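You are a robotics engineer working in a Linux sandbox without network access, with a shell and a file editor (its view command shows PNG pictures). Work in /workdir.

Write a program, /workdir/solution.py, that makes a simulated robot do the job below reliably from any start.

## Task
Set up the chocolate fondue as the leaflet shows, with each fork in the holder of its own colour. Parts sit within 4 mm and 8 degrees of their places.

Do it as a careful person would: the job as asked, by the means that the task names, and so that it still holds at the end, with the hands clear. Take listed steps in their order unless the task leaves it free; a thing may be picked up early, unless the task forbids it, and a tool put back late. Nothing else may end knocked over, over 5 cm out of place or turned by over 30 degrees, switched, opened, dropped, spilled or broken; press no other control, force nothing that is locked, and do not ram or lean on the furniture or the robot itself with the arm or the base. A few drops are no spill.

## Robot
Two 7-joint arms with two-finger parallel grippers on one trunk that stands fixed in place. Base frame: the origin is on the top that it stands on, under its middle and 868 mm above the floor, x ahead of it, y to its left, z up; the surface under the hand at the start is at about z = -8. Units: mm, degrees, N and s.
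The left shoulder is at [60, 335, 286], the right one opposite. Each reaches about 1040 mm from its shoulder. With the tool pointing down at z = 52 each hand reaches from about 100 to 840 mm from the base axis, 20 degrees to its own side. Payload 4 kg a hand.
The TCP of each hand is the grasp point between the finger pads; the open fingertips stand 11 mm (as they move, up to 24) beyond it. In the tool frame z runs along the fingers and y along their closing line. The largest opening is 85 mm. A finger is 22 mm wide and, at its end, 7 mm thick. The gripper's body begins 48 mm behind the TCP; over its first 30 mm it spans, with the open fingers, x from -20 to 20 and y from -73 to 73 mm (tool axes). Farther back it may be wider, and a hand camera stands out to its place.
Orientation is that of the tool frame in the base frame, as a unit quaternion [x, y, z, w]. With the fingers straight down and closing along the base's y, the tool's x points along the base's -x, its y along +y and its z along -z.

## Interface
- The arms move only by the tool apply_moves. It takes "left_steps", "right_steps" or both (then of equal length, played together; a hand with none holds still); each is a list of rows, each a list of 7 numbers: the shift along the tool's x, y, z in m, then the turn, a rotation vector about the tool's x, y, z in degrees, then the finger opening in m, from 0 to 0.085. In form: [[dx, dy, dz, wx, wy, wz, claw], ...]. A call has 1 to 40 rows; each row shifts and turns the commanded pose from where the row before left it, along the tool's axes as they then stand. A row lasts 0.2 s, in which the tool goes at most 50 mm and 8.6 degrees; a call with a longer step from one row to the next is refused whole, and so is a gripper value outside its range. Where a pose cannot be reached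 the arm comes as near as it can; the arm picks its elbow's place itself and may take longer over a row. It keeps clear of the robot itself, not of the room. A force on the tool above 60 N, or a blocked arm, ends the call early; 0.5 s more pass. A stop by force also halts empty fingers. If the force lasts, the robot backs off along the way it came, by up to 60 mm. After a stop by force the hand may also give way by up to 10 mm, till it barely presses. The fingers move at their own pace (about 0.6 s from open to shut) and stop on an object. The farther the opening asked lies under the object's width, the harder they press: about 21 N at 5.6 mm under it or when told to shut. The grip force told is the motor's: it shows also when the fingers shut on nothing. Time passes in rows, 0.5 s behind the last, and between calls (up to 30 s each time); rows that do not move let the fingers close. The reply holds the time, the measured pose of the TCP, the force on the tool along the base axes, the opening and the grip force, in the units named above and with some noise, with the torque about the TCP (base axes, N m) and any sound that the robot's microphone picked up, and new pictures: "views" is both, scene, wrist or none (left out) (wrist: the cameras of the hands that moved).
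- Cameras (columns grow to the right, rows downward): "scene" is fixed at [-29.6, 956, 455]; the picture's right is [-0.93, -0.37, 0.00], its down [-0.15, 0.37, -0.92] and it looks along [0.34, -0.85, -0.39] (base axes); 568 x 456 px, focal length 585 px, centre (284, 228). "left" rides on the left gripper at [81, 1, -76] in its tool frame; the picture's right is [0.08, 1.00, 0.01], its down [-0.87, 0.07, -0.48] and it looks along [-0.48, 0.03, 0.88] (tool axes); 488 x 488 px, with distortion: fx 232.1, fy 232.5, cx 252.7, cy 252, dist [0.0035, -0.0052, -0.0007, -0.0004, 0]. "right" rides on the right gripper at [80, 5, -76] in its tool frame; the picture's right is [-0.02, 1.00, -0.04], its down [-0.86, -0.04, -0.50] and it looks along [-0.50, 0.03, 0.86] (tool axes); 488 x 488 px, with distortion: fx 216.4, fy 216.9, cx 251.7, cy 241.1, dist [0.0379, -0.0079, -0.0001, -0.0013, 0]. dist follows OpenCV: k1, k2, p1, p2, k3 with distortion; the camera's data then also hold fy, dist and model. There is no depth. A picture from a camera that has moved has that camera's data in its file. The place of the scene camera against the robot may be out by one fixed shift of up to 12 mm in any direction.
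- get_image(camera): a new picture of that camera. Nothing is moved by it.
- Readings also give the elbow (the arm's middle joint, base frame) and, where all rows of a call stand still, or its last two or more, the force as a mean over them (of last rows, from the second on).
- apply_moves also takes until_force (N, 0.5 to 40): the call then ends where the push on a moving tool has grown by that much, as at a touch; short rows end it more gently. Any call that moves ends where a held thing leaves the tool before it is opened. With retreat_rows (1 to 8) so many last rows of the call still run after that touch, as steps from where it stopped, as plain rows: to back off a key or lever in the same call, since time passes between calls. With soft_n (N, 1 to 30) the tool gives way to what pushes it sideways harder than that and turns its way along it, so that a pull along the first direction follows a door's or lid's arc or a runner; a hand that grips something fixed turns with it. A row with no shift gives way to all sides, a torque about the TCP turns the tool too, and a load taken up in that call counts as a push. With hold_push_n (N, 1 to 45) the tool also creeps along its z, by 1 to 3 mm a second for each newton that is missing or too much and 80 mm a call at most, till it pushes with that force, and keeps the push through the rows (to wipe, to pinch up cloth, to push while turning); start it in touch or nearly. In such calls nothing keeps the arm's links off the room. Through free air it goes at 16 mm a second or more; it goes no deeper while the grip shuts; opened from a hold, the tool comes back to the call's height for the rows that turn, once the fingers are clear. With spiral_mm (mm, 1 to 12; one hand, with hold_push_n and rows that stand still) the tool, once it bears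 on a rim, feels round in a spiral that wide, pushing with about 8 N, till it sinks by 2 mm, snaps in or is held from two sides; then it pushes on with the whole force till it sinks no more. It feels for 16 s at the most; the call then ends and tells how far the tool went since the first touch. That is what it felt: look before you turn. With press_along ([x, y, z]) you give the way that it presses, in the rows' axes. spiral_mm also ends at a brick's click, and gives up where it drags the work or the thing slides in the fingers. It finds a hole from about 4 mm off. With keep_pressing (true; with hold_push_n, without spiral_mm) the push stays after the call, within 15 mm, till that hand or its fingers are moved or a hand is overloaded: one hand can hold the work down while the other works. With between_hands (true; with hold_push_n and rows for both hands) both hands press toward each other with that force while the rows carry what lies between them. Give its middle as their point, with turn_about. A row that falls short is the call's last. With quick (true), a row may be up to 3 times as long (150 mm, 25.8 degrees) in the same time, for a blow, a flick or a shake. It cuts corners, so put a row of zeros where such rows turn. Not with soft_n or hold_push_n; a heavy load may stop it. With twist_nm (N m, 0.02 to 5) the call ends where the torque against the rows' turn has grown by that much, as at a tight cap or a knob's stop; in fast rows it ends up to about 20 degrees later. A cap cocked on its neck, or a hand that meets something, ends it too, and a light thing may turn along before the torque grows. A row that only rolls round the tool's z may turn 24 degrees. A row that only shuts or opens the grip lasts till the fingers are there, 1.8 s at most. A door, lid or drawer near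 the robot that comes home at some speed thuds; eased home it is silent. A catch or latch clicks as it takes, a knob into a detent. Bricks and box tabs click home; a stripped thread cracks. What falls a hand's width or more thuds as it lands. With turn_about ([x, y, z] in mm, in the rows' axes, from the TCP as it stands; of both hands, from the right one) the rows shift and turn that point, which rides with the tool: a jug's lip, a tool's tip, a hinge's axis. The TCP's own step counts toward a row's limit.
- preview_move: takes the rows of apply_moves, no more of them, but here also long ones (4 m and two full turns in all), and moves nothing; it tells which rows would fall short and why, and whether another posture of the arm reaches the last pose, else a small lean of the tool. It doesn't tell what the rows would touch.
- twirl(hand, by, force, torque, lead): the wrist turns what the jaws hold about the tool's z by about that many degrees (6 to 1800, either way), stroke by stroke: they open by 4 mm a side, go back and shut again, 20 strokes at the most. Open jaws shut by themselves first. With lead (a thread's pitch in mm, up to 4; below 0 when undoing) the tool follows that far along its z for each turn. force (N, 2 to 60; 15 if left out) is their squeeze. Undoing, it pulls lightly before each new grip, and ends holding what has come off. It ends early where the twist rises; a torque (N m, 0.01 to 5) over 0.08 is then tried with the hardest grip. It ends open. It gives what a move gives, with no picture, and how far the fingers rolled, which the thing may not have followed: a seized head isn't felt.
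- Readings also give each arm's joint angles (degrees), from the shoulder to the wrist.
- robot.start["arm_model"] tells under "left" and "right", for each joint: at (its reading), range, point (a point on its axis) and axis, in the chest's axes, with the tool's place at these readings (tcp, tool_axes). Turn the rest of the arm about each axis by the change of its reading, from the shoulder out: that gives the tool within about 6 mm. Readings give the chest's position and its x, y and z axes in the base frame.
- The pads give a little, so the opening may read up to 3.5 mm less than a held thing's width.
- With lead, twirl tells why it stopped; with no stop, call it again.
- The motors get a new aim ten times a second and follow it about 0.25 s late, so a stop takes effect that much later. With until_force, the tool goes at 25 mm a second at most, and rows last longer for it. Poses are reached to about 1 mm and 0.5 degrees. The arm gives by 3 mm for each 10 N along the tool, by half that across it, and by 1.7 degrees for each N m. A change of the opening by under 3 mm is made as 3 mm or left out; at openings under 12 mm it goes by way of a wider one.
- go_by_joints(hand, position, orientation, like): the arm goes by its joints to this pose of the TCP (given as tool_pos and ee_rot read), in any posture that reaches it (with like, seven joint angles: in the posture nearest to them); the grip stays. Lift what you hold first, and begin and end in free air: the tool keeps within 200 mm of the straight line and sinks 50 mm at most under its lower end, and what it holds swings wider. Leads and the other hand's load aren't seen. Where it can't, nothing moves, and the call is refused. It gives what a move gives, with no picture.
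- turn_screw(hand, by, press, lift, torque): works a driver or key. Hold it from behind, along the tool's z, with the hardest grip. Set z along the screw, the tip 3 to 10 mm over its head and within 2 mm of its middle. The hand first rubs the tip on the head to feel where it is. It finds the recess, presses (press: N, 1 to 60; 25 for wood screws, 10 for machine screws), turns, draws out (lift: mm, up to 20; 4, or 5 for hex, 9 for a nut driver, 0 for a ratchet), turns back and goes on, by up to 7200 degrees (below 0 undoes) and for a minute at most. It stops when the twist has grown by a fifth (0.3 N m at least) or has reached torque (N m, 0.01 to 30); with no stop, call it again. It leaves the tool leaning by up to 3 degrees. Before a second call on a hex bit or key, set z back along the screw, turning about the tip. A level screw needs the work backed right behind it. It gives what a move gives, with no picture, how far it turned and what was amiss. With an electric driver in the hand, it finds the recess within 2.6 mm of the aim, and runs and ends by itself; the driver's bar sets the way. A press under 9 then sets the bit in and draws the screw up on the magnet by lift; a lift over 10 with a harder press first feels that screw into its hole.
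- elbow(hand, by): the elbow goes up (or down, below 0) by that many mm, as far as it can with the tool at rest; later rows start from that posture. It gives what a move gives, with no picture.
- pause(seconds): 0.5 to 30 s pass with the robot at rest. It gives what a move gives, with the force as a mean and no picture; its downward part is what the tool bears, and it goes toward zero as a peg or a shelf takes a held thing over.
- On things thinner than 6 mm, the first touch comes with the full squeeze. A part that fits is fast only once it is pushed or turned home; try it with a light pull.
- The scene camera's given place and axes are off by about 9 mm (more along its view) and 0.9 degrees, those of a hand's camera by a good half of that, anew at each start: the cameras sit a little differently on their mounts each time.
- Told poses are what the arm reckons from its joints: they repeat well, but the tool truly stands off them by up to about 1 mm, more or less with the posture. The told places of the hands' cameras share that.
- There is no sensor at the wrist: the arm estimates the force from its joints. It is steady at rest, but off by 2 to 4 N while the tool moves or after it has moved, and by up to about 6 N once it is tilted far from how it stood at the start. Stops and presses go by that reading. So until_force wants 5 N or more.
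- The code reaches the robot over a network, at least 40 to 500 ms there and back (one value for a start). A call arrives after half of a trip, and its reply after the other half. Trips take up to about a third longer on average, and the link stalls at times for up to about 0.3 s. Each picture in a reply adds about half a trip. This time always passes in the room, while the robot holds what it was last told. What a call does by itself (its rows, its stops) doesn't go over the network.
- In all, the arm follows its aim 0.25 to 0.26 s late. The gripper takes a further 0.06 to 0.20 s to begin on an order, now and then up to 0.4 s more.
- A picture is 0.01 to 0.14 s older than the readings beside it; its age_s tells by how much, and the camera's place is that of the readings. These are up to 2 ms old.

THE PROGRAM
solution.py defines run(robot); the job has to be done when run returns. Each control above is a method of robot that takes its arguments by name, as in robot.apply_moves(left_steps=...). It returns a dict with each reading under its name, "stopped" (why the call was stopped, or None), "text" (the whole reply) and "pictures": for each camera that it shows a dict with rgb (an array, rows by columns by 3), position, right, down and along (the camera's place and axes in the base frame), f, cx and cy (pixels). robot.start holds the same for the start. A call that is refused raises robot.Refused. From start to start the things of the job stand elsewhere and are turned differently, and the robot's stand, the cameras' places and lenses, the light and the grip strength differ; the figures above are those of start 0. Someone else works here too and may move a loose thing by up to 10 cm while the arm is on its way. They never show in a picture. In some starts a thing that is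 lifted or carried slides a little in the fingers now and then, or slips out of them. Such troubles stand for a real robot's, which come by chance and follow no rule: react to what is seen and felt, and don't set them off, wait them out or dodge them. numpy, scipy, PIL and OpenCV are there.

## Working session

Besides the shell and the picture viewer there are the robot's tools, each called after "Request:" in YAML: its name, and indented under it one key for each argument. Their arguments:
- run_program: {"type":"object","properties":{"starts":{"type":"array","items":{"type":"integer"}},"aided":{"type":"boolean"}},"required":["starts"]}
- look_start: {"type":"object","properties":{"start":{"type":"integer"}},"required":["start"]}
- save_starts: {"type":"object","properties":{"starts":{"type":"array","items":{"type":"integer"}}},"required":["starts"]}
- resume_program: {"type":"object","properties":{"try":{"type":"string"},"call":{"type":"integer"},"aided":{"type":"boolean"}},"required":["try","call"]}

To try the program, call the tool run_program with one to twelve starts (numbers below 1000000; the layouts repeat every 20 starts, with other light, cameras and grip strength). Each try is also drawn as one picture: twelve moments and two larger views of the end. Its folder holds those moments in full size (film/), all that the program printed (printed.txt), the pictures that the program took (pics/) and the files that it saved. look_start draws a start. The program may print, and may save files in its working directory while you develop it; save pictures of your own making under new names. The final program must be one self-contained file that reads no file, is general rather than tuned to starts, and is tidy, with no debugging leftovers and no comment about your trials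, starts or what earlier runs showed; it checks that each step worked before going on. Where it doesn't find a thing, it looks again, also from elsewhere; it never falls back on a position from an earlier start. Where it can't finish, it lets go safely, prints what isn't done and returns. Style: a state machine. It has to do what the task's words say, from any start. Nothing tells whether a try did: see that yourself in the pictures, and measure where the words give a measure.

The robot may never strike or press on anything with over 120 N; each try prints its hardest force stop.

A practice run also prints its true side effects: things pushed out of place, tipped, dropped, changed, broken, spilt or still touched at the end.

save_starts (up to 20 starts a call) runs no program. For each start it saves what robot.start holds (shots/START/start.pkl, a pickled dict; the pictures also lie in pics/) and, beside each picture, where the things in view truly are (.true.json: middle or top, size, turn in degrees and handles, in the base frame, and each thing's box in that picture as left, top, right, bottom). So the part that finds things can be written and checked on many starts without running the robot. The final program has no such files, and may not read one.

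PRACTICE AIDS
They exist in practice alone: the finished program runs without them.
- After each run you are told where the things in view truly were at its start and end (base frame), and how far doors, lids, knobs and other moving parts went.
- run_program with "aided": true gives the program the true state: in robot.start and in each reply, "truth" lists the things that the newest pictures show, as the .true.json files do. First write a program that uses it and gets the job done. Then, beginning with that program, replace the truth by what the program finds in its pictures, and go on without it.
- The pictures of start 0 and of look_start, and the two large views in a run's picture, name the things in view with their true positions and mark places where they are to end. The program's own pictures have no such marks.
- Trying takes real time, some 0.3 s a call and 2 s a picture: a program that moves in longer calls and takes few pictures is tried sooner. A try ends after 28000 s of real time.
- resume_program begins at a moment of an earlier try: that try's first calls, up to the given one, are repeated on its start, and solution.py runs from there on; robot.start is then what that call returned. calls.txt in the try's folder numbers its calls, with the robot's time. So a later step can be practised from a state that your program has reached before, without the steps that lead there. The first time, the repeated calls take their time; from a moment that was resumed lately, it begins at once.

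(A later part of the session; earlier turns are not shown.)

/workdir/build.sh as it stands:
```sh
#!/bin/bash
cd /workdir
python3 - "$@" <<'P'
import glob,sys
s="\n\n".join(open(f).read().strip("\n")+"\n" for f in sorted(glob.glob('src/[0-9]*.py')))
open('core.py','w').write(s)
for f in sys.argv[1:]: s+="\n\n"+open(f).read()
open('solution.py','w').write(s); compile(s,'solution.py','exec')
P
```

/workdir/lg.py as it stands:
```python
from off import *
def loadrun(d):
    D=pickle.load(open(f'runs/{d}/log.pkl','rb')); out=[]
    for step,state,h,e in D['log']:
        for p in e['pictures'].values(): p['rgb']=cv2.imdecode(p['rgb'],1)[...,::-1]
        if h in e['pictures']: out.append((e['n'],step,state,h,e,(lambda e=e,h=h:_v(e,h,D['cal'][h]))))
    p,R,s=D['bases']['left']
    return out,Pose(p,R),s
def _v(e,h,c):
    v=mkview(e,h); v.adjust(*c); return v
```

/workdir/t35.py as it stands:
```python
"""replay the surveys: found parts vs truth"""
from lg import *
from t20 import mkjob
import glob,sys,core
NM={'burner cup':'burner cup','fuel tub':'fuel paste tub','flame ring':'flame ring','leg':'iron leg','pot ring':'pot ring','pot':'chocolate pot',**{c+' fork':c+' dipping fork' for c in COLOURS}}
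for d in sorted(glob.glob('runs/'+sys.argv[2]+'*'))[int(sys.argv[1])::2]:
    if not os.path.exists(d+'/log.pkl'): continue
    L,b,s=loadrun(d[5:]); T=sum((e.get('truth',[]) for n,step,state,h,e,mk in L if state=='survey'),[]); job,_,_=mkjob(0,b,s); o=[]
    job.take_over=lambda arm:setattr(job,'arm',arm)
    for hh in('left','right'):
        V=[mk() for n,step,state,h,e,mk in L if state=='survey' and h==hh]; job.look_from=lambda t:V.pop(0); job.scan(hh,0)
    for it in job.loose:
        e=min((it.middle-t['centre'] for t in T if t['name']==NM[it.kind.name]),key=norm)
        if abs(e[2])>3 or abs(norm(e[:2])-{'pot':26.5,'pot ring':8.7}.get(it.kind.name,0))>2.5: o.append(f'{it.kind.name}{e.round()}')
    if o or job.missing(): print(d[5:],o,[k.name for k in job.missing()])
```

```bash
cd /workdir && grep -n "^== \(flame\|burner\|fuel\)\|PRINT\|plan\|INSPECT\|standing flame\|fallen" runs/034_start1/log.txt | cut -c1-150 | head -90
```

```text
33:== burner cup search t=515.9
39:   fallen burner cup 0.71 lead 0.122 @[215.7 -33.3 25.7] lean 118.9 [0.87 0.09 -0.48]
40:   INSPECT burner cup mid [215.7 -33.3 25.7] lean 119
53:   fallen burner cup 0.60 lead 0.141 @[327.8 12.8 30.2] lean 170.7 [-0.10 -0.13 -0.99]
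54:   INSPECTED False
55:   fallen flame ring 0.45 lead 0.219 @[325.7 3.2 45.2] lean 152.5 [-0.14 0.44 -0.89]
61:   standing flame ring 0.84 [329.3 12.3 37.7] lean 179.9 yaw 91.9
62:   fallen burner cup 0.60 lead 0.062 @[134.8 274.6 25.9] lean 75.6 [-0.96 -0.09 0.25]
63:   INSPECT burner cup mid [134.8 274.6 25.9] lean 76
76:   fallen burner cup 0.58 lead 0.040 @[202.2 164.6 34.5] lean 112.8 [-0.02 -0.92 -0.39]
77:   INSPECTED False
82:   fallen burner cup 0.64 lead 0.331 @[177.6 573.6 -3.7] lean 145.1 [-0.52 0.24 -0.82]
83:   INSPECT burner cup mid [177.6 573.6 -3.7] lean 145
96:   fallen burner cup 0.34 lead 0.619 @[177.3 576.5 -2.7] lean 31.5 [-0.45 0.27 0.85]
97:   INSPECTED False
103:   fallen burner cup 0.56 lead 0.043 @[165.9 -78.5 25.2] lean 78.2 [-0.97 -0.09 0.20]
104:   INSPECT burner cup mid [165.9 -78.5 25.2] lean 78
117:   fallen burner cup 0.51 lead 0.188 @[31.4 13.7 6.3] lean 123.8 [-0.61 0.57 -0.56]
118:   INSPECTED False
125:   fallen burner cup 0.57 lead 0.002 @[137.1 249.3 23.4] lean 74.1 [-0.96 -0.08 0.27]
126:   INSPECT burner cup mid [137.1 249.3 23.4] lean 74
139:   fallen burner cup 0.66 lead 0.220 @[190.6 159.3 35.6] lean 102.1 [0.97 0.09 -0.21]
140:   INSPECTED ('[190.6 159.3 35.6]', 102.1, '', '[0.97 0.09 -0.21]')
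141:== burner cup choose t=818.0
144:  plan REST burner cup right [-175 -8 -0] held [0 -70 180] open 74 cost 14.7 place [423.1 -313.9 26.7] lean 90.0 yaw -84.7
145:== burner cup approach t=838.3
159:PRINT The burner cup may have moved.
160:   INSPECT burner cup mid [190.6 159.3 35.6] lean 102
173:   fallen burner cup 0.79 lead 0.205 @[272.7 60.9 31.3] lean 1.7 [-0.02 -0.02 1.00]
174:   INSPECTED ('[272.7 60.9 31.3]', 1.7, '', '[-0.02 -0.02 1.00]')
175:== burner cup choose t=867.8
176:== burner cup choose t=867.8
177:== fuel tub choose t=867.8
193:  plan REST flame ring left [-94 -10 -0] held [-105 10 180] open 79 cost 17.2 place [421.8 -296.8 19.0] lean 180.0 yaw 0.0
194:== flame ring approach t=896.9
206:== flame ring grasp t=912.8
213:== flame ring lift t=919.5
219:== flame ring rest t=923.4
225:   INSPECT flame ring mid [421.8 -296.8 10.2] lean 180
238:   standing flame ring 0.62 [422.2 -297.7 -11.4] lean 0.4 yaw -8.4
239:   fallen flame ring 0.88 lead 0.160 @[422.3 -297.5 11.1] lean 178.9 [0.01 -0.01 -1.00]
240:   INSPECTED ('[422.3 -297.5 11.1]', 178.9, '', '[0.01 -0.01 -1.00]')
241:== flame ring choose t=963.9
246:  plan REST flame ring right [-58 -59 0] held [-165 60 180] open 79 cost 54.9 place [201.0 326.5 28.9] lean 90.0 yaw 95.3
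247:== flame ring approach t=991.4
259:== flame ring grasp t=1005.4
266:== flame ring lift t=1011.8
272:== flame ring rest t=1015.8
279:   INSPECT flame ring mid [200.2 335.2 28.9] lean 90
287:   INSPECTED False
288:== flame ring choose t=1064.2
289:== flame ring search t=1064.2
294:   fallen flame ring 0.91 lead 0.199 @[201.1 335.5 29.1] lean 89.8 [-0.09 1.00 0.00]
295:   INSPECT flame ring mid [201.1 335.5 29.1] lean 90
312:   fallen flame ring 0.89 lead 0.185 @[200.8 335.1 29.3] lean 89.7 [-0.09 1.00 0.00]
313:   INSPECTED ('[200.8 335.1 29.3]', 89.7, '', '[-0.09 1.00 0.00]')
314:== flame ring choose t=1138.2
319:  plan REST flame ring left [-252 -38 19] held [15 50 0] open 68 cost 61.5 place [175.7 243.8 1.6] lean 0.0 yaw 35.3
320:== flame ring approach t=1160.1
332:== flame ring grasp t=1170.0
339:== flame ring lift t=1177.2
345:== flame ring rest t=1181.2
351:   INSPECT flame ring mid [175.7 243.8 10.4] lean 0
368:   standing flame ring 0.91 [175.8 243.6 2.4] lean 0.6 yaw 7.4
369:   INSPECTED ('[175.8 243.5 11.1]', 0.6, '', '[0.01 -0.01 1.00]')
370:== flame ring choose t=1233.4
371:  plan flame ring right [-248 6 0] held [105 5 0] open 79 cost 13.2 place [271.8 60.0 44.2] lean 0.0 yaw 50.3
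372:== flame ring approach t=1233.4
386:== flame ring grasp t=1249.2
393:== flame ring lift t=1256.6
397:PRINT flame ring: it slipped out of the fingers
398:== flame ring recover t=1259.2
401:== flame ring search t=1263.8
406:   standing flame ring 0.90 [176.4 244.0 2.0] lean 0.5 yaw 7.9
407:== flame ring choose t=1297.8
412:  plan flame ring right [-247 5 -0] held [105 5 0] open 79 cost 13.5 place [271.8 60.0 44.2] lean 0.0 yaw 50.3
413:== flame ring approach t=1313.5
427:== flame ring grasp t=1324.8
434:== flame ring lift t=1332.1
439:== flame ring carry t=1335.1
445:== flame ring seat t=1340.0
453:== flame ring release t=1348.6
456:== flame ring verify t=1353.9
462:== flame ring choose t=1355.7
463:  plan leg 1 right [-0 -0 -0] held [0 0 0] open 39 cost 9.1 place [246.7 5.4 19.6] lean 0.0 yaw -129.7
513:  plan leg 2 right [-195 -0 0] held [165 0 0] open 39 cost 9.9 place [331.7 65.5 19.6] lean 0.0 yaw 5.3
569:  plan leg 3 right [-82 1 0] held [-83 0 0] open 39 cost 8.8 place [237.1 109.0 19.6] lean 0.0 yaw 20.3
649:  plan pot ring right [-165 -10 -0] held [-173 -10 0] open 35 cost 12.8 place [271.8 60.0 104.7] lean 0.0 yaw 155.3
696:  plan pot right [-36 -5 -0] held [-15 -5 0] open 30 cost 8.8 place [271.8 60.0 98.3] lean 0.0 yaw -84.7
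765:  plan red fork right [-270 -5 0] held [90 -5 0] open 36 cost 9.7 place [300.4 171.6 19.6] lean 0.0 yaw 140.3
```

View /workdir/runs/034_start1/film.png

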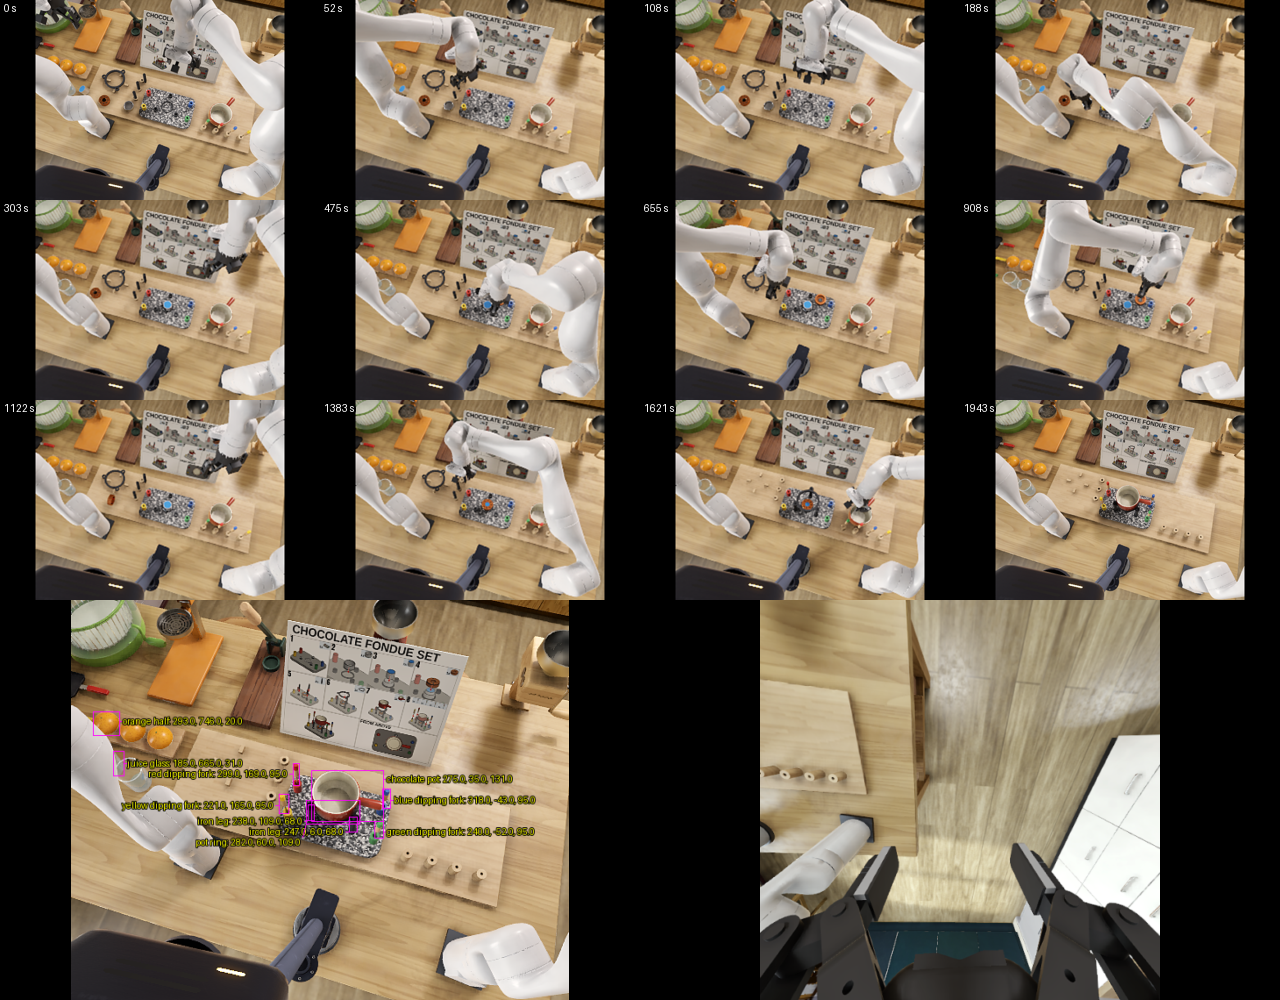

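```bash
cd /workdir && (python3 t35.py 0 03[023] > /tmp/o0.txt 2>&1 & python3 t35.py 1 03[023] > /tmp/o1.txt 2>&1; wait; cat /tmp/o0.txt /tmp/o1.txt); ./build.sh && awk 'length>120' solution.py; wc -l solution.py; python3 -m pyflakes solution.py 2>&1 | head; grep -n -i "open(\|pickle\|truth\|debug\|trial\|start [0-9]\|TODO" solution.py; rm -rf src_v9; cp -r src src_v9; cp solution.py final_035.py; sed -n 1,20p solution.py
```

```text
030_start149 ['pot[-1.  2. -0.]'] []
030_start154 ['pot[-1. -1. -1.]'] []
032_start0 ['pot[-1.  2. -1.]'] []
032_start15 ['pot[-0.  2. -1.]'] []
032_start19 ['pot[-2.  3. -1.]'] []
032_start5 ['pot[ 1. -2. -1.]'] []
033_start1 ['pot[ 1. -0. -1.]'] []
033_start16 ['pot[ 3.  1. -2.]'] []
033_start3 ['pot[-1. -1. -0.]'] []
033_start6 ['pot[ 1. -0. -1.]'] []
030_start153 ['pot[-1.  2. -0.]'] []
030_start157 ['pot[ 1. -2. -2.]'] []
032_start10 ['pot[-3. -2. -1.]'] []
032_start18 ['pot[-2.  1. -1.]'] []
032_start2 ['pot[ 0.  2. -2.]'] []
032_start7 ['pot[-1.  2. -1.]'] []
033_start12 ['pot[-0. -2. -1.]'] []
033_start19 ['pot[-1.  3. -1.]'] []
033_start4 ['pot[-1.  2. -1.]'] []
033_start8 ['pot[-0.  2. -1.]'] ['yellow fork']
1984 solution.py
python3.13: No module named pyflakes
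"""Sets up the chocolate fondue as its leaflet shows.

Order: burner cup, fuel tub, flame ring, three legs, pot ring, pot, four forks.
All positions come from the hand cameras, which are first calibrated on the
speckles of the granite base.  A state machine then takes each part through
find, grasp, carry, seat, release and verify.  Units: mm, degrees, N.
"""
from dataclasses import dataclass, field, replace
from itertools import product

import cv2
import numpy as np
from scipy.optimize import least_squares
from scipy.spatial.transform import Rotation


# ---------------------------------------------------------------- geometry

UP = np.array([0.0, 0.0, 1.0])
DOWN = np.diag([-1.0, 1.0, -1.0])
```

Request:
run_program:
  starts: [175,176,177,178,179,180,181,182,183,184,185,186]
  aided: false

```text
start 175: the program ran to its end; ended at 938 s after 397 calls; force stops 0; side effects: none; picture: runs/035_start175/film.png
truly, at the start (base frame, mm): burner cup middle [203.0, 257.0, 17.0], turned -64.0 degrees; fuel paste tub middle [206.0, 338.0, 20.0], turned -8.0 degrees; flame ring middle [201.0, 467.0, 13.0], turned -36.0 degrees; iron leg middle [281.0, 227.0, 51.0], turned 41.0 degrees; iron leg middle [313.0, 244.0, 51.0], turned 143.0 degrees; iron leg middle [405.0, 239.0, 51.0], turned -124.0 degrees; pot ring middle [324.0, 385.0, 19.0], turned 83.0 degrees; chocolate pot middle [424.0, -264.0, 36.0], turned 79.0 degrees; green dipping fork middle [256.0, -109.0, 77.0], turned -85.0 degrees; red dipping fork middle [261.0, -165.0, 77.0], turned -85.0 degrees; blue dipping fork middle [266.0, -221.0, 77.0], turned -85.0 degrees; yellow dipping fork middle [271.0, -276.0, 77.0], turned -85.0 degrees; citrus press lever middle [616.0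, 664.0, 335.0], turned to -0.0 degrees (shut 0.0, open 65.0); granite base middle [290.0, 81.0, 31.0], turned -85.0 degrees; leaflet middle [561.0, 114.0, 126.0], turned -87.0 degrees; nutcracker lever middle [628.0, 414.0, 191.0], turned to -0.0 degrees (shut 0.0, open 62.0)
truly, at the end (base frame, mm): burner cup middle [291.0, 82.0, 33.0], turned -132.0 degrees; fuel paste tub middle [291.0, 82.0, 41.0], turned -92.0 degrees; flame ring middle [290.0, 81.0, 54.0], turned 6.0 degrees; iron leg middle [256.0, 129.0, 68.0], turned 62.0 degrees; iron leg middle [347.0, 87.0, 68.0], turned 119.0 degrees; iron leg middle [266.0, 29.0, 68.0], turned 91.0 degrees; pot ring middle [286.0, 89.0, 107.0], turned 35.0 degrees; chocolate pot middle [293.0, 56.0, 129.0], turned -84.0 degrees; red dipping fork middle [315.0, 187.0, 94.0], turned 55.0 degrees; yellow dipping fork middle [241.0, 184.0, 94.0], turned 130.0 degrees; juice glass middle [202.0, 686.0, 37.0], turned 95.0 degrees; orange half middle [310.0, 770.0, 24.0], turned 95.0 degrees; raclette pan middle [198.0, 888.0, 4.0], turned 5.0 degrees; orange half middle [318.0, 686.0, 24.0], turned 95.0 degrees; juice glass middle [195.0, 582.0, 37.0], turned 107.0 degrees
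truly, parts that move: citrus press lever turns from 0 (shut) to 65 (open) degrees: -0 at the start, -0 to -0 on the way, -0 at the end; nutcracker lever turns from 0 (shut) to 62 (open) degrees: -0 at the start, -0 to -0 on the way, -0 at the end; linen drawer slides from 0 (shut) to 361 (open) mm: 0 at the start, 0 to 0 on the way, 0 at the end; fondue fork drawer slides from 0 (shut) to 361 (open) mm: 0 at the start, 0 to 0 on the way, 0 at the end; oat flaker crank turns from 0 (shut) to 360 (open) degrees: 0 at the start, 0 to 0 on the way, 0 at the end
The fondue is set up.

start 176: the program ran to its end; ended at 1068 s after 404 calls; force stops 0; side effects: none; picture: runs/035_start176/film.png
truly, at the start (base frame, mm): burner cup middle [267.0, 338.0, 19.0], turned -81.0 degrees; fuel paste tub middle [258.0, 454.0, 23.0], turned -176.0 degrees; flame ring middle [323.0, 432.0, 16.0], turned -33.0 degrees; iron leg middle [289.0, 209.0, 55.0], turned 61.0 degrees; iron leg middle [353.0, 198.0, 55.0], turned 106.0 degrees; iron leg middle [417.0, 229.0, 55.0], turned -142.0 degrees; pot ring middle [382.0, 332.0, 22.0], turned -41.0 degrees; chocolate pot middle [452.0, -314.0, 40.0], turned 12.0 degrees; green dipping fork middle [255.0, -153.0, 82.0], turned -90.0 degrees; red dipping fork middle [255.0, -211.0, 82.0], turned -90.0 degrees; blue dipping fork middle [255.0, -269.0, 82.0], turned -90.0 degrees; yellow dipping fork middle [254.0, -327.0, 82.0], turned -90.0 degrees; citrus press lever middle [690.0, 589.0, 331.0], turned to -0.0 degrees (shut 0.0, open 65.0); nutcracker lever middle [680.0, 339.0, 200.0], turned to -0.0 degrees (shut 0.0, open 62.0); orange half middle [396.0, 559.0, 26.0], turned 90.0 degrees; orange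 half middle [396.0, 640.0, 26.0], turned 90.0 degrees
truly, at the end (base frame, mm): burner cup middle [310.0, 41.0, 37.0], turned 23.0 degrees; fuel paste tub middle [311.0, 41.0, 45.0], turned 93.0 degrees; flame ring middle [311.0, 40.0, 59.0], turned -135.0 degrees; iron leg middle [370.0, 40.0, 73.0], turned 106.0 degrees; iron leg middle [280.0, 94.0, 73.0], turned 120.0 degrees; iron leg middle [279.0, -11.0, 73.0], turned 127.0 degrees; pot ring middle [306.0, 49.0, 114.0], turned 30.0 degrees; chocolate pot middle [309.0, 14.0, 136.0], turned -91.0 degrees; red dipping fork middle [346.0, 151.0, 100.0], turned -61.0 degrees; yellow dipping fork middle [270.0, 153.0, 100.0], turned 89.0 degrees; juice glass middle [281.0, 651.0, 38.0], turned 90.0 degrees; raclette pan middle [296.0, 852.0, 6.0], turned 0.0 degrees
truly, parts that move: citrus press lever turns from 0 (shut) to 65 (open) degrees: -0 at the start, -0 to -0 on the way, -0 at the end; nutcracker lever turns from 0 (shut) to 62 (open) degrees: -0 at the start, -0 to -0 on the way, -0 at the end; linen drawer slides from 0 (shut) to 361 (open) mm: 0 at the start, 0 to 0 on the way, 0 at the end; fondue fork drawer slides from 0 (shut) to 361 (open) mm: 0 at the start, 0 to 0 on the way, 0 at the end; oat flaker crank turns from 0 (shut) to 360 (open) degrees: 0 at the start, 0 to 0 on the way, 0 at the end
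The fondue is set up.

start 177: the program ran to its end; ended at 1095 s after 449 calls; force stops 0; side effects: none; picture: runs/035_start177/film.png
truly, at the start (base frame, mm): burner cup middle [230.0, 455.0, 19.0], turned 154.0 degrees; fuel paste tub middle [238.0, 341.0, 23.0], turned -165.0 degrees; flame ring middle [315.0, 479.0, 16.0], turned 152.0 degrees; iron leg middle [274.0, 255.0, 55.0], turned 135.0 degrees; iron leg middle [371.0, 248.0, 55.0], turned 101.0 degrees; iron leg middle [407.0, 233.0, 55.0], turned 70.0 degrees; pot ring middle [369.0, 373.0, 22.0], turned -91.0 degrees; chocolate pot middle [407.0, -232.0, 40.0], turned -58.0 degrees; green dipping fork middle [235.0, -106.0, 82.0], turned -91.0 degrees; red dipping fork middle [234.0, -164.0, 82.0], turned -91.0 degrees; blue dipping fork middle [240.0, -232.0, 82.0], turned 1.0 degrees; yellow dipping fork middle [231.0, -280.0, 82.0], turned -91.0 degrees; granite base middle [292.0, 86.0, 35.0], turned -91.0 degrees; fondue board middle [311.0, 85.0, 20.0], turned -91.0 degrees; leaflet middle [580.0, 80.0, 128.0], turned -98.0 degrees; nutcracker lever middle [672.0, 378.0, 217.0], turned to -0.0 degrees (shut 0.0, open 62.0)
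truly, at the end (base frame, mm): iron leg middle [261.0, 34.0, 72.0], turned 135.0 degrees; iron leg middle [263.0, 138.0, 72.0], turned 59.0 degrees; iron leg middle [352.0, 84.0, 72.0], turned 98.0 degrees; pot ring middle [288.0, 94.0, 113.0], turned 29.0 degrees; chocolate pot middle [292.0, 58.0, 136.0], turned -91.0 degrees; green dipping fork middle [254.0, -22.0, 99.0], turned -78.0 degrees; red dipping fork middle [331.0, 191.0, 99.0], turned -169.0 degrees; blue dipping fork middle [326.0, -22.0, 99.0], turned 134.0 degrees; yellow dipping fork middle [254.0, 191.0, 99.0], turned 73.0 degrees; juice glass middle [274.0, 696.0, 39.0], turned 89.0 degrees
truly, parts that move: nutcracker lever turns from 0 (shut) to 62 (open) degrees: -0 at the start, -0 to -0 on the way, -0 at the end; citrus press lever turns from 0 (shut) to 65 (open) degrees: -0 at the start, -0 to -0 on the way, -0 at the end; oat flaker crank turns from 0 (shut) to 360 (open) degrees: 0 at the start, 0 to 0 on the way, 0 at the end; nut mill crank turns from 0 (shut) to 360 (open) degrees: 0 at the start, 0 to 0 on the way, 0 at the end
The fondue is set up.

start 178: the program ran to its end; ended at 956 s after 411 calls; force stops 0; side effects: none; picture: runs/035_start178/film.png
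truly, at the start (base frame, mm): burner cup middle [247.0, 353.0, 20.0], turned 79.0 degrees; fuel paste tub middle [213.0, 265.0, 24.0], turned -165.0 degrees; flame ring middle [209.0, 183.0, 16.0], turned 65.0 degrees; iron leg middle [279.0, 136.0, 55.0], turned 70.0 degrees; iron leg middle [325.0, 156.0, 55.0], turned 33.0 degrees; iron leg middle [392.0, 160.0, 55.0], turned 13.0 degrees; pot ring middle [345.0, 256.0, 23.0], turned -90.0 degrees; chocolate pot middle [207.0, -487.0, 35.0], turned -173.0 degrees; green dipping fork middle [225.0, -225.0, 82.0], turned -90.0 degrees; red dipping fork middle [225.0, -282.0, 82.0], turned -90.0 degrees; blue dipping fork middle [226.0, -340.0, 82.0], turned -90.0 degrees; yellow dipping fork middle [226.0, -398.0, 82.0], turned -90.0 degrees; citrus press lever middle [652.0, 521.0, 342.0], turned to -0.0 degrees (shut 0.0, open 65.0); nutcracker lever middle [644.0, 271.0, 205.0], turned to -0.0 degrees (shut 0.0, open 62.0); citrus press middle [610.0, 521.0, 97.0], turned -90.0 degrees; leaflet middle [538.0, -50.0, 128.0], turned -89.0 degrees
truly, at the end (base frame, mm): iron leg middle [246.0, 19.0, 73.0], turned 86.0 degrees; iron leg middle [247.0, -84.0, 73.0], turned 64.0 degrees; iron leg middle [336.0, -31.0, 73.0], turned 73.0 degrees; pot ring middle [272.0, -40.0, 113.0], turned 152.0 degrees; chocolate pot middle [277.0, -58.0, 136.0], turned -89.0 degrees; green dipping fork middle [241.0, -140.0, 99.0], turned -107.0 degrees; red dipping fork middle [314.0, 79.0, 99.0], turned -71.0 degrees; blue dipping fork middle [313.0, -139.0, 99.0], turned -104.0 degrees; yellow dipping fork middle [237.0, 78.0, 99.0], turned 106.0 degrees; raclette pan middle [252.0, 779.0, 7.0], turned 0.0 degrees
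truly, parts that move: citrus press lever turns from 0 (shut) to 65 (open) degrees: -0 at the start, -0 to -0 on the way, -0 at the end; nutcracker lever turns from 0 (shut) to 62 (open) degrees: -0 at the start, -0 to -0 on the way, -0 at the end; oat flaker crank turns from 0 (shut) to 360 (open) degrees: 0 at the start, 0 to 0 on the way, 0 at the end
The fondue is set up.

start 179: the program ran to its end; ended at 1031 s after 427 calls; force stops 0; side effects: none; picture: runs/035_start179/film.png
truly, at the start (base frame, mm): burner cup middle [187.0, 449.0, 19.0], turned 27.0 degrees; fuel paste tub middle [186.0, 225.0, 23.0], turned -123.0 degrees; flame ring middle [282.0, 468.0, 15.0], turned 31.0 degrees; iron leg middle [244.0, 223.0, 56.0], turned -163.0 degrees; iron leg middle [291.0, 220.0, 56.0], turned -171.0 degrees; iron leg middle [390.0, 223.0, 56.0], turned 24.0 degrees; pot ring middle [299.0, 350.0, 22.0], turned 83.0 degrees; chocolate pot middle [368.0, -216.0, 40.0], turned 129.0 degrees; green dipping fork middle [245.0, -151.0, 83.0], turned -84.0 degrees; red dipping fork middle [252.0, -210.0, 83.0], turned -84.0 degrees; blue dipping fork middle [259.0, -269.0, 83.0], turned -84.0 degrees; yellow dipping fork middle [265.0, -328.0, 83.0], turned -84.0 degrees; citrus press lever middle [589.0, 641.0, 323.0], turned to -0.0 degrees (shut 0.0, open 65.0); leaflet middle [565.0, 48.0, 127.0], turned -81.0 degrees; granite base middle [277.0, 52.0, 35.0], turned -84.0 degrees; fondue board middle [297.0, 54.0, 20.0], turned -84.0 degrees
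truly, at the end (base frame, mm): burner cup middle [277.0, 52.0, 37.0], turned 65.0 degrees; fuel paste tub middle [277.0, 53.0, 45.0], turned 169.0 degrees; flame ring middle [277.0, 52.0, 59.0], turned 98.0 degrees; iron leg middle [240.0, 102.0, 73.0], turned -157.0 degrees; iron leg middle [338.0, 59.0, 73.0], turned -134.0 degrees; iron leg middle [253.0, -4.0, 73.0], turned -135.0 degrees; pot ring middle [273.0, 44.0, 115.0], turned 156.0 degrees; chocolate pot middle [281.0, 25.0, 138.0], turned -83.0 degrees; green dipping fork middle [247.0, -63.0, 101.0], turned -16.0 degrees; red dipping fork middle [303.0, 170.0, 101.0], turned -49.0 degrees; blue dipping fork middle [326.0, -53.0, 101.0], turned -107.0 degrees; yellow dipping fork middle [224.0, 161.0, 101.0], turned 93.0 degrees; juice glass middle [178.0, 654.0, 40.0], turned 96.0 degrees; raclette pan middle [169.0, 856.0, 5.0], turned 6.0 degrees; orange half middle [284.0, 740.0, 26.0], turned 96.0 degrees; raclette pan middle [266.0, 867.0, 5.0], turned 6.0 degrees
truly, parts that move: citrus press lever turns from 0 (shut) to 65 (open) degrees: -0 at the start, -0 to -0 on the way, -0 at the end; nutcracker lever turns from 0 (shut) to 62 (open) degrees: -0 at the start, -0 to -0 on the way, -0 at the end; nut mill crank turns from 0 (shut) to 360 (open) degrees: 0 at the start, 0 to 0 on the way, 0 at the end; oat flaker crank turns from 0 (shut) to 360 (open) degrees: 0 at the start, 0 to 0 on the way, 0 at the end
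flame ring: it slipped out of the fingers
The fondue is set up.

start 180: the program ran to its end; ended at 944 s after 402 calls; force stops 0; side effects: none; picture: runs/035_start180/film.png
truly, at the start (base frame, mm): burner cup middle [225.0, 268.0, 16.0], turned 160.0 degrees; fuel paste tub middle [269.0, 489.0, 20.0], turned 49.0 degrees; flame ring middle [203.0, 465.0, 13.0], turned -59.0 degrees; iron leg middle [261.0, 240.0, 53.0], turned -100.0 degrees; iron leg middle [313.0, 238.0, 53.0], turned -110.0 degrees; iron leg middle [378.0, 233.0, 53.0], turned -121.0 degrees; pot ring middle [318.0, 389.0, 19.0], turned 20.0 degrees; chocolate pot middle [452.0, -234.0, 37.0], turned 86.0 degrees; green dipping fork middle [241.0, -126.0, 80.0], turned 170.0 degrees; red dipping fork middle [244.0, -185.0, 80.0], turned -87.0 degrees; blue dipping fork middle [248.0, -244.0, 80.0], turned -87.0 degrees; yellow dipping fork middle [251.0, -303.0, 80.0], turned -87.0 degrees; citrus press lever middle [630.0, 646.0, 332.0], turned to -0.0 degrees (shut 0.0, open 65.0); orange half middle [338.0, 599.0, 22.0], turned 93.0 degrees; orange half middle [333.0, 678.0, 22.0], turned 93.0 degrees; breakfast board middle [334.0, 667.0, -2.0], turned 93.0 degrees
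truly, at the end (base frame, mm): burner cup middle [283.0, 75.0, 34.0], turned 179.0 degrees; fuel paste tub middle [283.0, 76.0, 42.0], turned -37.0 degrees; flame ring middle [284.0, 75.0, 56.0], turned 4.0 degrees; iron leg middle [345.0, 78.0, 71.0], turned -82.0 degrees; iron leg middle [249.0, 126.0, 71.0], turned -107.0 degrees; iron leg middle [256.0, 20.0, 71.0], turned -118.0 degrees; pot ring middle [278.0, 67.0, 112.0], turned 153.0 degrees; chocolate pot middle [285.0, 48.0, 136.0], turned -88.0 degrees; green dipping fork middle [253.0, -37.0, 98.0], turned -141.0 degrees; red dipping fork middle [314.0, 186.0, 98.0], turned 52.0 degrees; blue dipping fork middle [327.0, -32.0, 98.0], turned -129.0 degrees; yellow dipping fork middle [240.0, 181.0, 98.0], turned 129.0 degrees; juice glass middle [217.0, 682.0, 33.0], turned 93.0 degrees; orange half middle [328.0, 757.0, 22.0], turned 93.0 degrees
truly, parts that move: citrus press lever turns from 0 (shut) to 65 (open) degrees: -0 at the start, -0 to -0 on the way, -0 at the end; nutcracker lever turns from 0 (shut) to 62 (open) degrees: -0 at the start, -0 to -0 on the way, -0 at the end; nut mill crank turns from 0 (shut) to 360 (open) degrees: 0 at the start, 0 to 0 on the way, 0 at the end; oat flaker crank turns from 0 (shut) to 360 (open) degrees: 0 at the start, 0 to 0 on the way, 0 at the end
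The fondue is set up.

start 181: the program ran to its end; ended at 1012 s after 397 calls; force stops 0; side effects: none; picture: runs/035_start181/film.png
truly, at the start (base frame, mm): burner cup middle [207.0, 242.0, 15.0], turned 83.0 degrees; fuel paste tub middle [203.0, 497.0, 13.0], turned 36.0 degrees; flame ring middle [191.0, 373.0, 11.0], turned 109.0 degrees; iron leg middle [261.0, 229.0, 51.0], turned -85.0 degrees; iron leg middle [314.0, 234.0, 51.0], turned -143.0 degrees; iron leg middle [366.0, 220.0, 51.0], turned -175.0 degrees; pot ring middle [312.0, 370.0, 18.0], turned 128.0 degrees; chocolate pot middle [345.0, -201.0, 35.0], turned -21.0 degrees; green dipping fork middle [237.0, -138.0, 77.0], turned -85.0 degrees; red dipping fork middle [242.0, -196.0, 77.0], turned 99.0 degrees; blue dipping fork middle [248.0, -254.0, 77.0], turned -85.0 degrees; yellow dipping fork middle [253.0, -312.0, 77.0], turned -85.0 degrees; citrus press lever middle [595.0, 642.0, 317.0], turned to -0.0 degrees (shut 0.0, open 65.0); nutcracker lever middle [612.0, 393.0, 195.0], turned to -0.0 degrees (shut 0.0, open 62.0); citrus press middle [556.0, 639.0, 86.0], turned -85.0 degrees; orange half middle [308.0, 584.0, 20.0], turned 95.0 degrees
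truly, at the end (base frame, mm): burner cup middle [272.0, 61.0, 32.0], turned 74.0 degrees; fuel paste tub middle [273.0, 61.0, 40.0], turned 165.0 degrees; flame ring middle [272.0, 61.0, 54.0], turned 95.0 degrees; iron leg middle [237.0, 109.0, 68.0], turned -65.0 degrees; iron leg middle [332.0, 66.0, 68.0], turned -138.0 degrees; iron leg middle [247.0, 6.0, 68.0], turned 105.0 degrees; pot ring middle [280.0, 62.0, 109.0], turned -85.0 degrees; chocolate pot middle [276.0, 35.0, 131.0], turned -84.0 degrees; green dipping fork middle [241.0, -52.0, 95.0], turned -5.0 degrees; red dipping fork middle [300.0, 175.0, 95.0], turned 129.0 degrees; blue dipping fork middle [318.0, -43.0, 95.0], turned -119.0 degrees; yellow dipping fork middle [221.0, 166.0, 95.0], turned 130.0 degrees; juice glass middle [185.0, 665.0, 31.0], turned 95.0 degrees; raclette pan middle [181.0, 866.0, 1.0], turned 5.0 degrees; orange half middle [293.0, 746.0, 20.0], turned 95.0 degrees; raclette pan middle [278.0, 875.0, 1.0], turned 5.0 degrees
truly, parts that move: citrus press lever turns from 0 (shut) to 65 (open) degrees: -0 at the start, -0 to -0 on the way, -0 at the end; nutcracker lever turns from 0 (shut) to 62 (open) degrees: -0 at the start, -0 to -0 on the way, -0 at the end; nut mill crank turns from 0 (shut) to 360 (open) degrees: 0 at the start, 0 to 0 on the way, 0 at the end; oat flaker crank turns from 0 (shut) to 360 (open) degrees: 0 at the start, 0 to 0 on the way, 0 at the end
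The fondue is set up.

start 182: the program ran to its end; ended at 666 s after 240 calls; force stops 0; side effects: none; picture: runs/035_start182/film.png
truly, at the start (base frame, mm): burner cup middle [217.0, 314.0, 15.0], turned -118.0 degrees; fuel paste tub middle [254.0, 547.0, 19.0], turned 75.0 degrees; flame ring middle [225.0, 437.0, 12.0], turned -139.0 degrees; iron leg middle [268.0, 307.0, 51.0], turned 104.0 degrees; iron leg middle [339.0, 324.0, 51.0], turned -35.0 degrees; iron leg middle [375.0, 297.0, 51.0], turned 120.0 degrees; pot ring middle [347.0, 422.0, 18.0], turned -86.0 degrees; chocolate pot middle [397.0, -228.0, 36.0], turned 64.0 degrees; green dipping fork middle [256.0, -76.0, 78.0], turned -86.0 degrees; red dipping fork middle [260.0, -135.0, 78.0], turned -86.0 degrees; blue dipping fork middle [264.0, -193.0, 78.0], turned -86.0 degrees; yellow dipping fork middle [269.0, -252.0, 78.0], turned -86.0 degrees; nutcracker lever middle [649.0, 450.0, 216.0], turned to -0.0 degrees (shut 0.0, open 62.0); citrus press lever middle [631.0, 699.0, 315.0], turned to -0.0 degrees (shut 0.0, open 65.0); leaflet middle [579.0, 85.0, 123.0], turned -88.0 degrees; orange half middle [343.0, 649.0, 21.0], turned 94.0 degrees
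truly, at the end (base frame, mm): burner cup middle [296.0, 123.0, 33.0], turned -131.0 degrees; fuel paste tub middle [256.0, 588.0, 11.0], turned -153.0 degrees; flame ring middle [225.0, 437.0, 12.0], turned -139.0 degrees; iron leg middle [268.0, 307.0, 51.0], turned 104.0 degrees; iron leg middle [339.0, 324.0, 51.0], turned -35.0 degrees; iron leg middle [375.0, 297.0, 51.0], turned 120.0 degrees; pot ring middle [347.0, 422.0, 18.0], turned -86.0 degrees; chocolate pot middle [397.0, -228.0, 36.0], turned 64.0 degrees; green dipping fork middle [256.0, -76.0, 78.0], turned -86.0 degrees; red dipping fork middle [260.0, -135.0, 78.0], turned -86.0 degrees; blue dipping fork middle [264.0, -193.0, 78.0], turned -86.0 degrees; yellow dipping fork middle [269.0, -252.0, 78.0], turned -86.0 degrees; juice glass middle [222.0, 730.0, 31.0], turned 94.0 degrees; juice glass middle [229.0, 630.0, 31.0], turned 94.0 degrees
truly, parts that move: nutcracker lever turns from 0 (shut) to 62 (open) degrees: -0 at the start, -0 to -0 on the way, -0 at the end; citrus press lever turns from 0 (shut) to 65 (open) degrees: -0 at the start, -0 to -0 on the way, -0 at the end; oat flaker crank turns from 0 (shut) to 360 (open) degrees: 0 at the start, 0 to 0 on the way, 0 at the end
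fuel tub: it slipped out of the fingers
fuel tub: not found
Not done: fuel tub, flame ring, leg 1, leg 2, leg 3, pot ring, pot, red fork, yellow fork, green fork, blue fork

start 183: the program ran to its end; ended at 1055 s after 379 calls; force stops 0; side effects: none; picture: runs/035_start183/film.png
truly, at the start (base frame, mm): burner cup middle [209.0, 231.0, 17.0], turned -128.0 degrees; fuel paste tub middle [234.0, 310.0, 20.0], turned 6.0 degrees; flame ring middle [174.0, 390.0, 13.0], turned 96.0 degrees; iron leg middle [291.0, 194.0, 52.0], turned 72.0 degrees; iron leg middle [316.0, 217.0, 52.0], turned 25.0 degrees; iron leg middle [375.0, 201.0, 52.0], turned -176.0 degrees; pot ring middle [345.0, 306.0, 19.0], turned -97.0 degrees; chocolate pot middle [332.0, -297.0, 36.0], turned -121.0 degrees; green dipping fork middle [227.0, -159.0, 78.0], turned -88.0 degrees; red dipping fork middle [229.0, -216.0, 78.0], turned -88.0 degrees; blue dipping fork middle [232.0, -273.0, 78.0], turned -88.0 degrees; yellow dipping fork middle [234.0, -329.0, 78.0], turned -88.0 degrees; nutcracker lever middle [632.0, 345.0, 207.0], turned to -0.0 degrees (shut 0.0, open 62.0); citrus press lever middle [631.0, 595.0, 338.0], turned to -0.0 degrees (shut 0.0, open 65.0); leaflet middle [580.0, -3.0, 126.0], turned -83.0 degrees; granite base middle [272.0, 31.0, 32.0], turned -88.0 degrees
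truly, at the end (base frame, mm): iron leg middle [331.0, 34.0, 69.0], turned -32.0 degrees; pot ring middle [267.0, 39.0, 108.0], turned 32.0 degrees; chocolate pot middle [272.0, 5.0, 131.0], turned -88.0 degrees; green dipping fork middle [236.0, -77.0, 95.0], turned -57.0 degrees; red dipping fork middle [308.0, 140.0, 95.0], turned -161.0 degrees; blue dipping fork middle [317.0, -72.0, 95.0], turned -145.0 degrees; yellow dipping fork middle [230.0, 133.0, 95.0], turned 80.0 degrees; juice glass middle [218.0, 640.0, 36.0], turned 92.0 degrees
truly, parts that move: nutcracker lever turns from 0 (shut) to 62 (open) degrees: -0 at the start, -0 to -0 on the way, -0 at the end; citrus press lever turns from 0 (shut) to 65 (open) degrees: -0 at the start, -0 to -0 on the way, -0 at the end; linen drawer slides from 0 (shut) to 361 (open) mm: 0 at the start, 0 to 0 on the way, 0 at the end; fondue fork drawer slides from 0 (shut) to 361 (open) mm: 0 at the start, 0 to 0 on the way, 0 at the end; oat flaker crank turns from 0 (shut) to 360 (open) degrees: 0 at the start, 0 to 0 on the way, 0 at the end
The fondue is set up.

start 184: the program ran to its end; ended at 1066 s after 433 calls; force stops 0; side effects: none; picture: runs/035_start184/film.png
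truly, at the start (base frame, mm): burner cup middle [198.0, 294.0, 15.0], turned -102.0 degrees; fuel paste tub middle [231.0, 194.0, 19.0], turned 67.0 degrees; flame ring middle [287.0, 350.0, 12.0], turned -168.0 degrees; iron leg middle [305.0, 116.0, 52.0], turned 5.0 degrees; iron leg middle [340.0, 152.0, 52.0], turned -21.0 degrees; iron leg middle [420.0, 116.0, 52.0], turned 158.0 degrees; pot ring middle [342.0, 238.0, 18.0], turned 151.0 degrees; chocolate pot middle [447.0, -394.0, 36.0], turned 111.0 degrees; green dipping fork middle [259.0, -255.0, 79.0], turned -85.0 degrees; red dipping fork middle [264.0, -314.0, 79.0], turned -85.0 degrees; blue dipping fork middle [268.0, -373.0, 79.0], turned -85.0 degrees; yellow dipping fork middle [273.0, -433.0, 79.0], turned -85.0 degrees; nutcracker lever middle [639.0, 276.0, 185.0], turned to -0.0 degrees (shut 0.0, open 62.0); citrus press lever middle [631.0, 526.0, 330.0], turned to -0.0 degrees (shut 0.0, open 65.0); granite base middle [297.0, -52.0, 31.0], turned -85.0 degrees; leaflet middle [571.0, -17.0, 123.0], turned -84.0 degrees
truly, at the end (base frame, mm): burner cup middle [296.0, -52.0, 33.0], turned 7.0 degrees; fuel paste tub middle [297.0, -52.0, 41.0], turned -3.0 degrees; flame ring middle [297.0, -53.0, 56.0], turned 49.0 degrees; iron leg middle [262.0, -2.0, 70.0], turned 10.0 degrees; iron leg middle [271.0, -108.0, 70.0], turned -1.0 degrees; iron leg middle [358.0, -47.0, 70.0], turned 147.0 degrees; pot ring middle [306.0, -51.0, 112.0], turned -86.0 degrees; chocolate pot middle [298.0, -80.0, 135.0], turned -87.0 degrees; green dipping fork middle [264.0, -167.0, 97.0], turned 129.0 degrees; red dipping fork middle [326.0, 64.0, 97.0], turned -35.0 degrees
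truly, parts that move: nutcracker lever turns from 0 (shut) to 62 (open) degrees: -0 at the start, -0 to -0 on the way, -0 at the end; citrus press lever turns from 0 (shut) to 65 (open) degrees: -0 at the start, -0 to -0 on the way, -0 at the end; oat flaker crank turns from 0 (shut) to 360 (open) degrees: 0 at the start, 0 to 0 on the way, 0 at the end
The fondue is set up.

start 185: the program ran to its end; ended at 1116 s after 482 calls; force stops 0; side effects: none; picture: runs/035_start185/film.png
truly, at the start (base frame, mm): burner cup middle [251.0, 148.0, 14.0], turned 70.0 degrees; fuel paste tub middle [318.0, 362.0, 18.0], turned 116.0 degrees; flame ring middle [247.0, 299.0, 11.0], turned 31.0 degrees; iron leg middle [321.0, 154.0, 49.0], turned -142.0 degrees; iron leg middle [369.0, 132.0, 49.0], turned 76.0 degrees; iron leg middle [394.0, 118.0, 49.0], turned 79.0 degrees; pot ring middle [394.0, 247.0, 17.0], turned -96.0 degrees; chocolate pot middle [302.0, -430.0, 34.0], turned -47.0 degrees; green dipping fork middle [226.0, -208.0, 75.0], turned -96.0 degrees; red dipping fork middle [220.0, -264.0, 75.0], turned -96.0 degrees; blue dipping fork middle [215.0, -320.0, 75.0], turned -96.0 degrees; yellow dipping fork middle [209.0, -377.0, 75.0], turned -96.0 degrees; granite base middle [296.0, -26.0, 29.0], turned -96.0 degrees; nutcracker lever middle [693.0, 235.0, 192.0], turned to -0.0 degrees (shut 0.0, open 62.0); leaflet middle [600.0, -60.0, 123.0], turned -108.0 degrees; fondue board middle [315.0, -28.0, 15.0], turned -96.0 degrees
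truly, at the end (base frame, mm): iron leg middle [273.0, 27.0, 66.0], turned -20.0 degrees; iron leg middle [354.0, -32.0, 66.0], turned 88.0 degrees; pot ring middle [294.0, -19.0, 105.0], turned 24.0 degrees; chocolate pot middle [295.0, -51.0, 128.0], turned -97.0 degrees; green dipping fork middle [250.0, -126.0, 92.0], turned 63.0 degrees; red dipping fork middle [342.0, 73.0, 92.0], turned -133.0 degrees; blue dipping fork middle [326.0, -135.0, 92.0], turned -161.0 degrees; yellow dipping fork middle [268.0, 84.0, 92.0], turned 108.0 degrees
truly, parts that move: nutcracker lever turns from 0 (shut) to 62 (open) degrees: -0 at the start, -0 to -0 on the way, -0 at the end; citrus press lever turns from 0 (shut) to 65 (open) degrees: -0 at the start, -0 to -0 on the way, -0 at the end; oat flaker crank turns from 0 (shut) to 360 (open) degrees: 0 at the start, 0 to 0 on the way, 0 at the end
The fondue is set up.

start 186: the program ran to its end; ended at 876 s after 380 calls; force stops 0; side effects: none; picture: runs/035_start186/film.png
truly, at the start (base frame, mm): burner cup middle [223.0, 223.0, 20.0], turned 101.0 degrees; fuel paste tub middle [280.0, 261.0, 24.0], turned -137.0 degrees; flame ring middle [359.0, 398.0, 17.0], turned -161.0 degrees; iron leg middle [319.0, 164.0, 55.0], turned -111.0 degrees; iron leg middle [357.0, 191.0, 55.0], turned -91.0 degrees; iron leg middle [391.0, 174.0, 55.0], turned -130.0 degrees; pot ring middle [379.0, 286.0, 23.0], turned -95.0 degrees; chocolate pot middle [319.0, -399.0, 40.0], turned -37.0 degrees; green dipping fork middle [216.0, -174.0, 81.0], turned -95.0 degrees; red dipping fork middle [211.0, -230.0, 81.0], turned -95.0 degrees; blue dipping fork middle [206.0, -287.0, 81.0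], turned -95.0 degrees; yellow dipping fork middle [201.0, -343.0, 81.0], turned -95.0 degrees; leaflet middle [564.0, -47.0, 129.0], turned -94.0 degrees; granite base middle [284.0, 10.0, 35.0], turned -95.0 degrees; fondue board middle [303.0, 8.0, 21.0], turned -95.0 degrees; nutcracker lever middle [682.0, 276.0, 216.0], turned to -0.0 degrees (shut 0.0, open 62.0)
truly, at the end (base frame, mm): iron leg middle [343.0, 4.0, 72.0], turned -153.0 degrees; pot ring middle [294.0, 9.0, 111.0], turned -95.0 degrees; chocolate pot middle [280.0, -14.0, 134.0], turned -97.0 degrees; green dipping fork middle [240.0, -92.0, 98.0], turned -77.0 degrees; red dipping fork middle [334.0, 113.0, 98.0], turned -143.0 degrees; blue dipping fork middle [310.0, -98.0, 98.0], turned -175.0 degrees; yellow dipping fork middle [256.0, 121.0, 98.0], turned -69.0 degrees; oat flaker crank middle [653.0, -514.0, 93.0], turned to 0.0 degrees (shut 0.0, open 360.0)
truly, parts that move: nutcracker lever turns from 0 (shut) to 62 (open) degrees: -0 at the start, -0 to -0 on the way, -0 at the end; citrus press lever turns from 0 (shut) to 65 (open) degrees: -0 at the start, -0 to -0 on the way, -0 at the end; oat flaker crank turns from 0 (shut) to 360 (open) degrees: 0 at the start, 0 to 0 on the way, 0 at the end; linen drawer slides from 0 (shut) to 361 (open) mm: 0 at the start, 0 to 0 on the way, 0 at the end; fondue fork drawer slides from 0 (shut) to 361 (open) mm: 0 at the start, 0 to 0 on the way, 0 at the end
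The fondue is set up.
```

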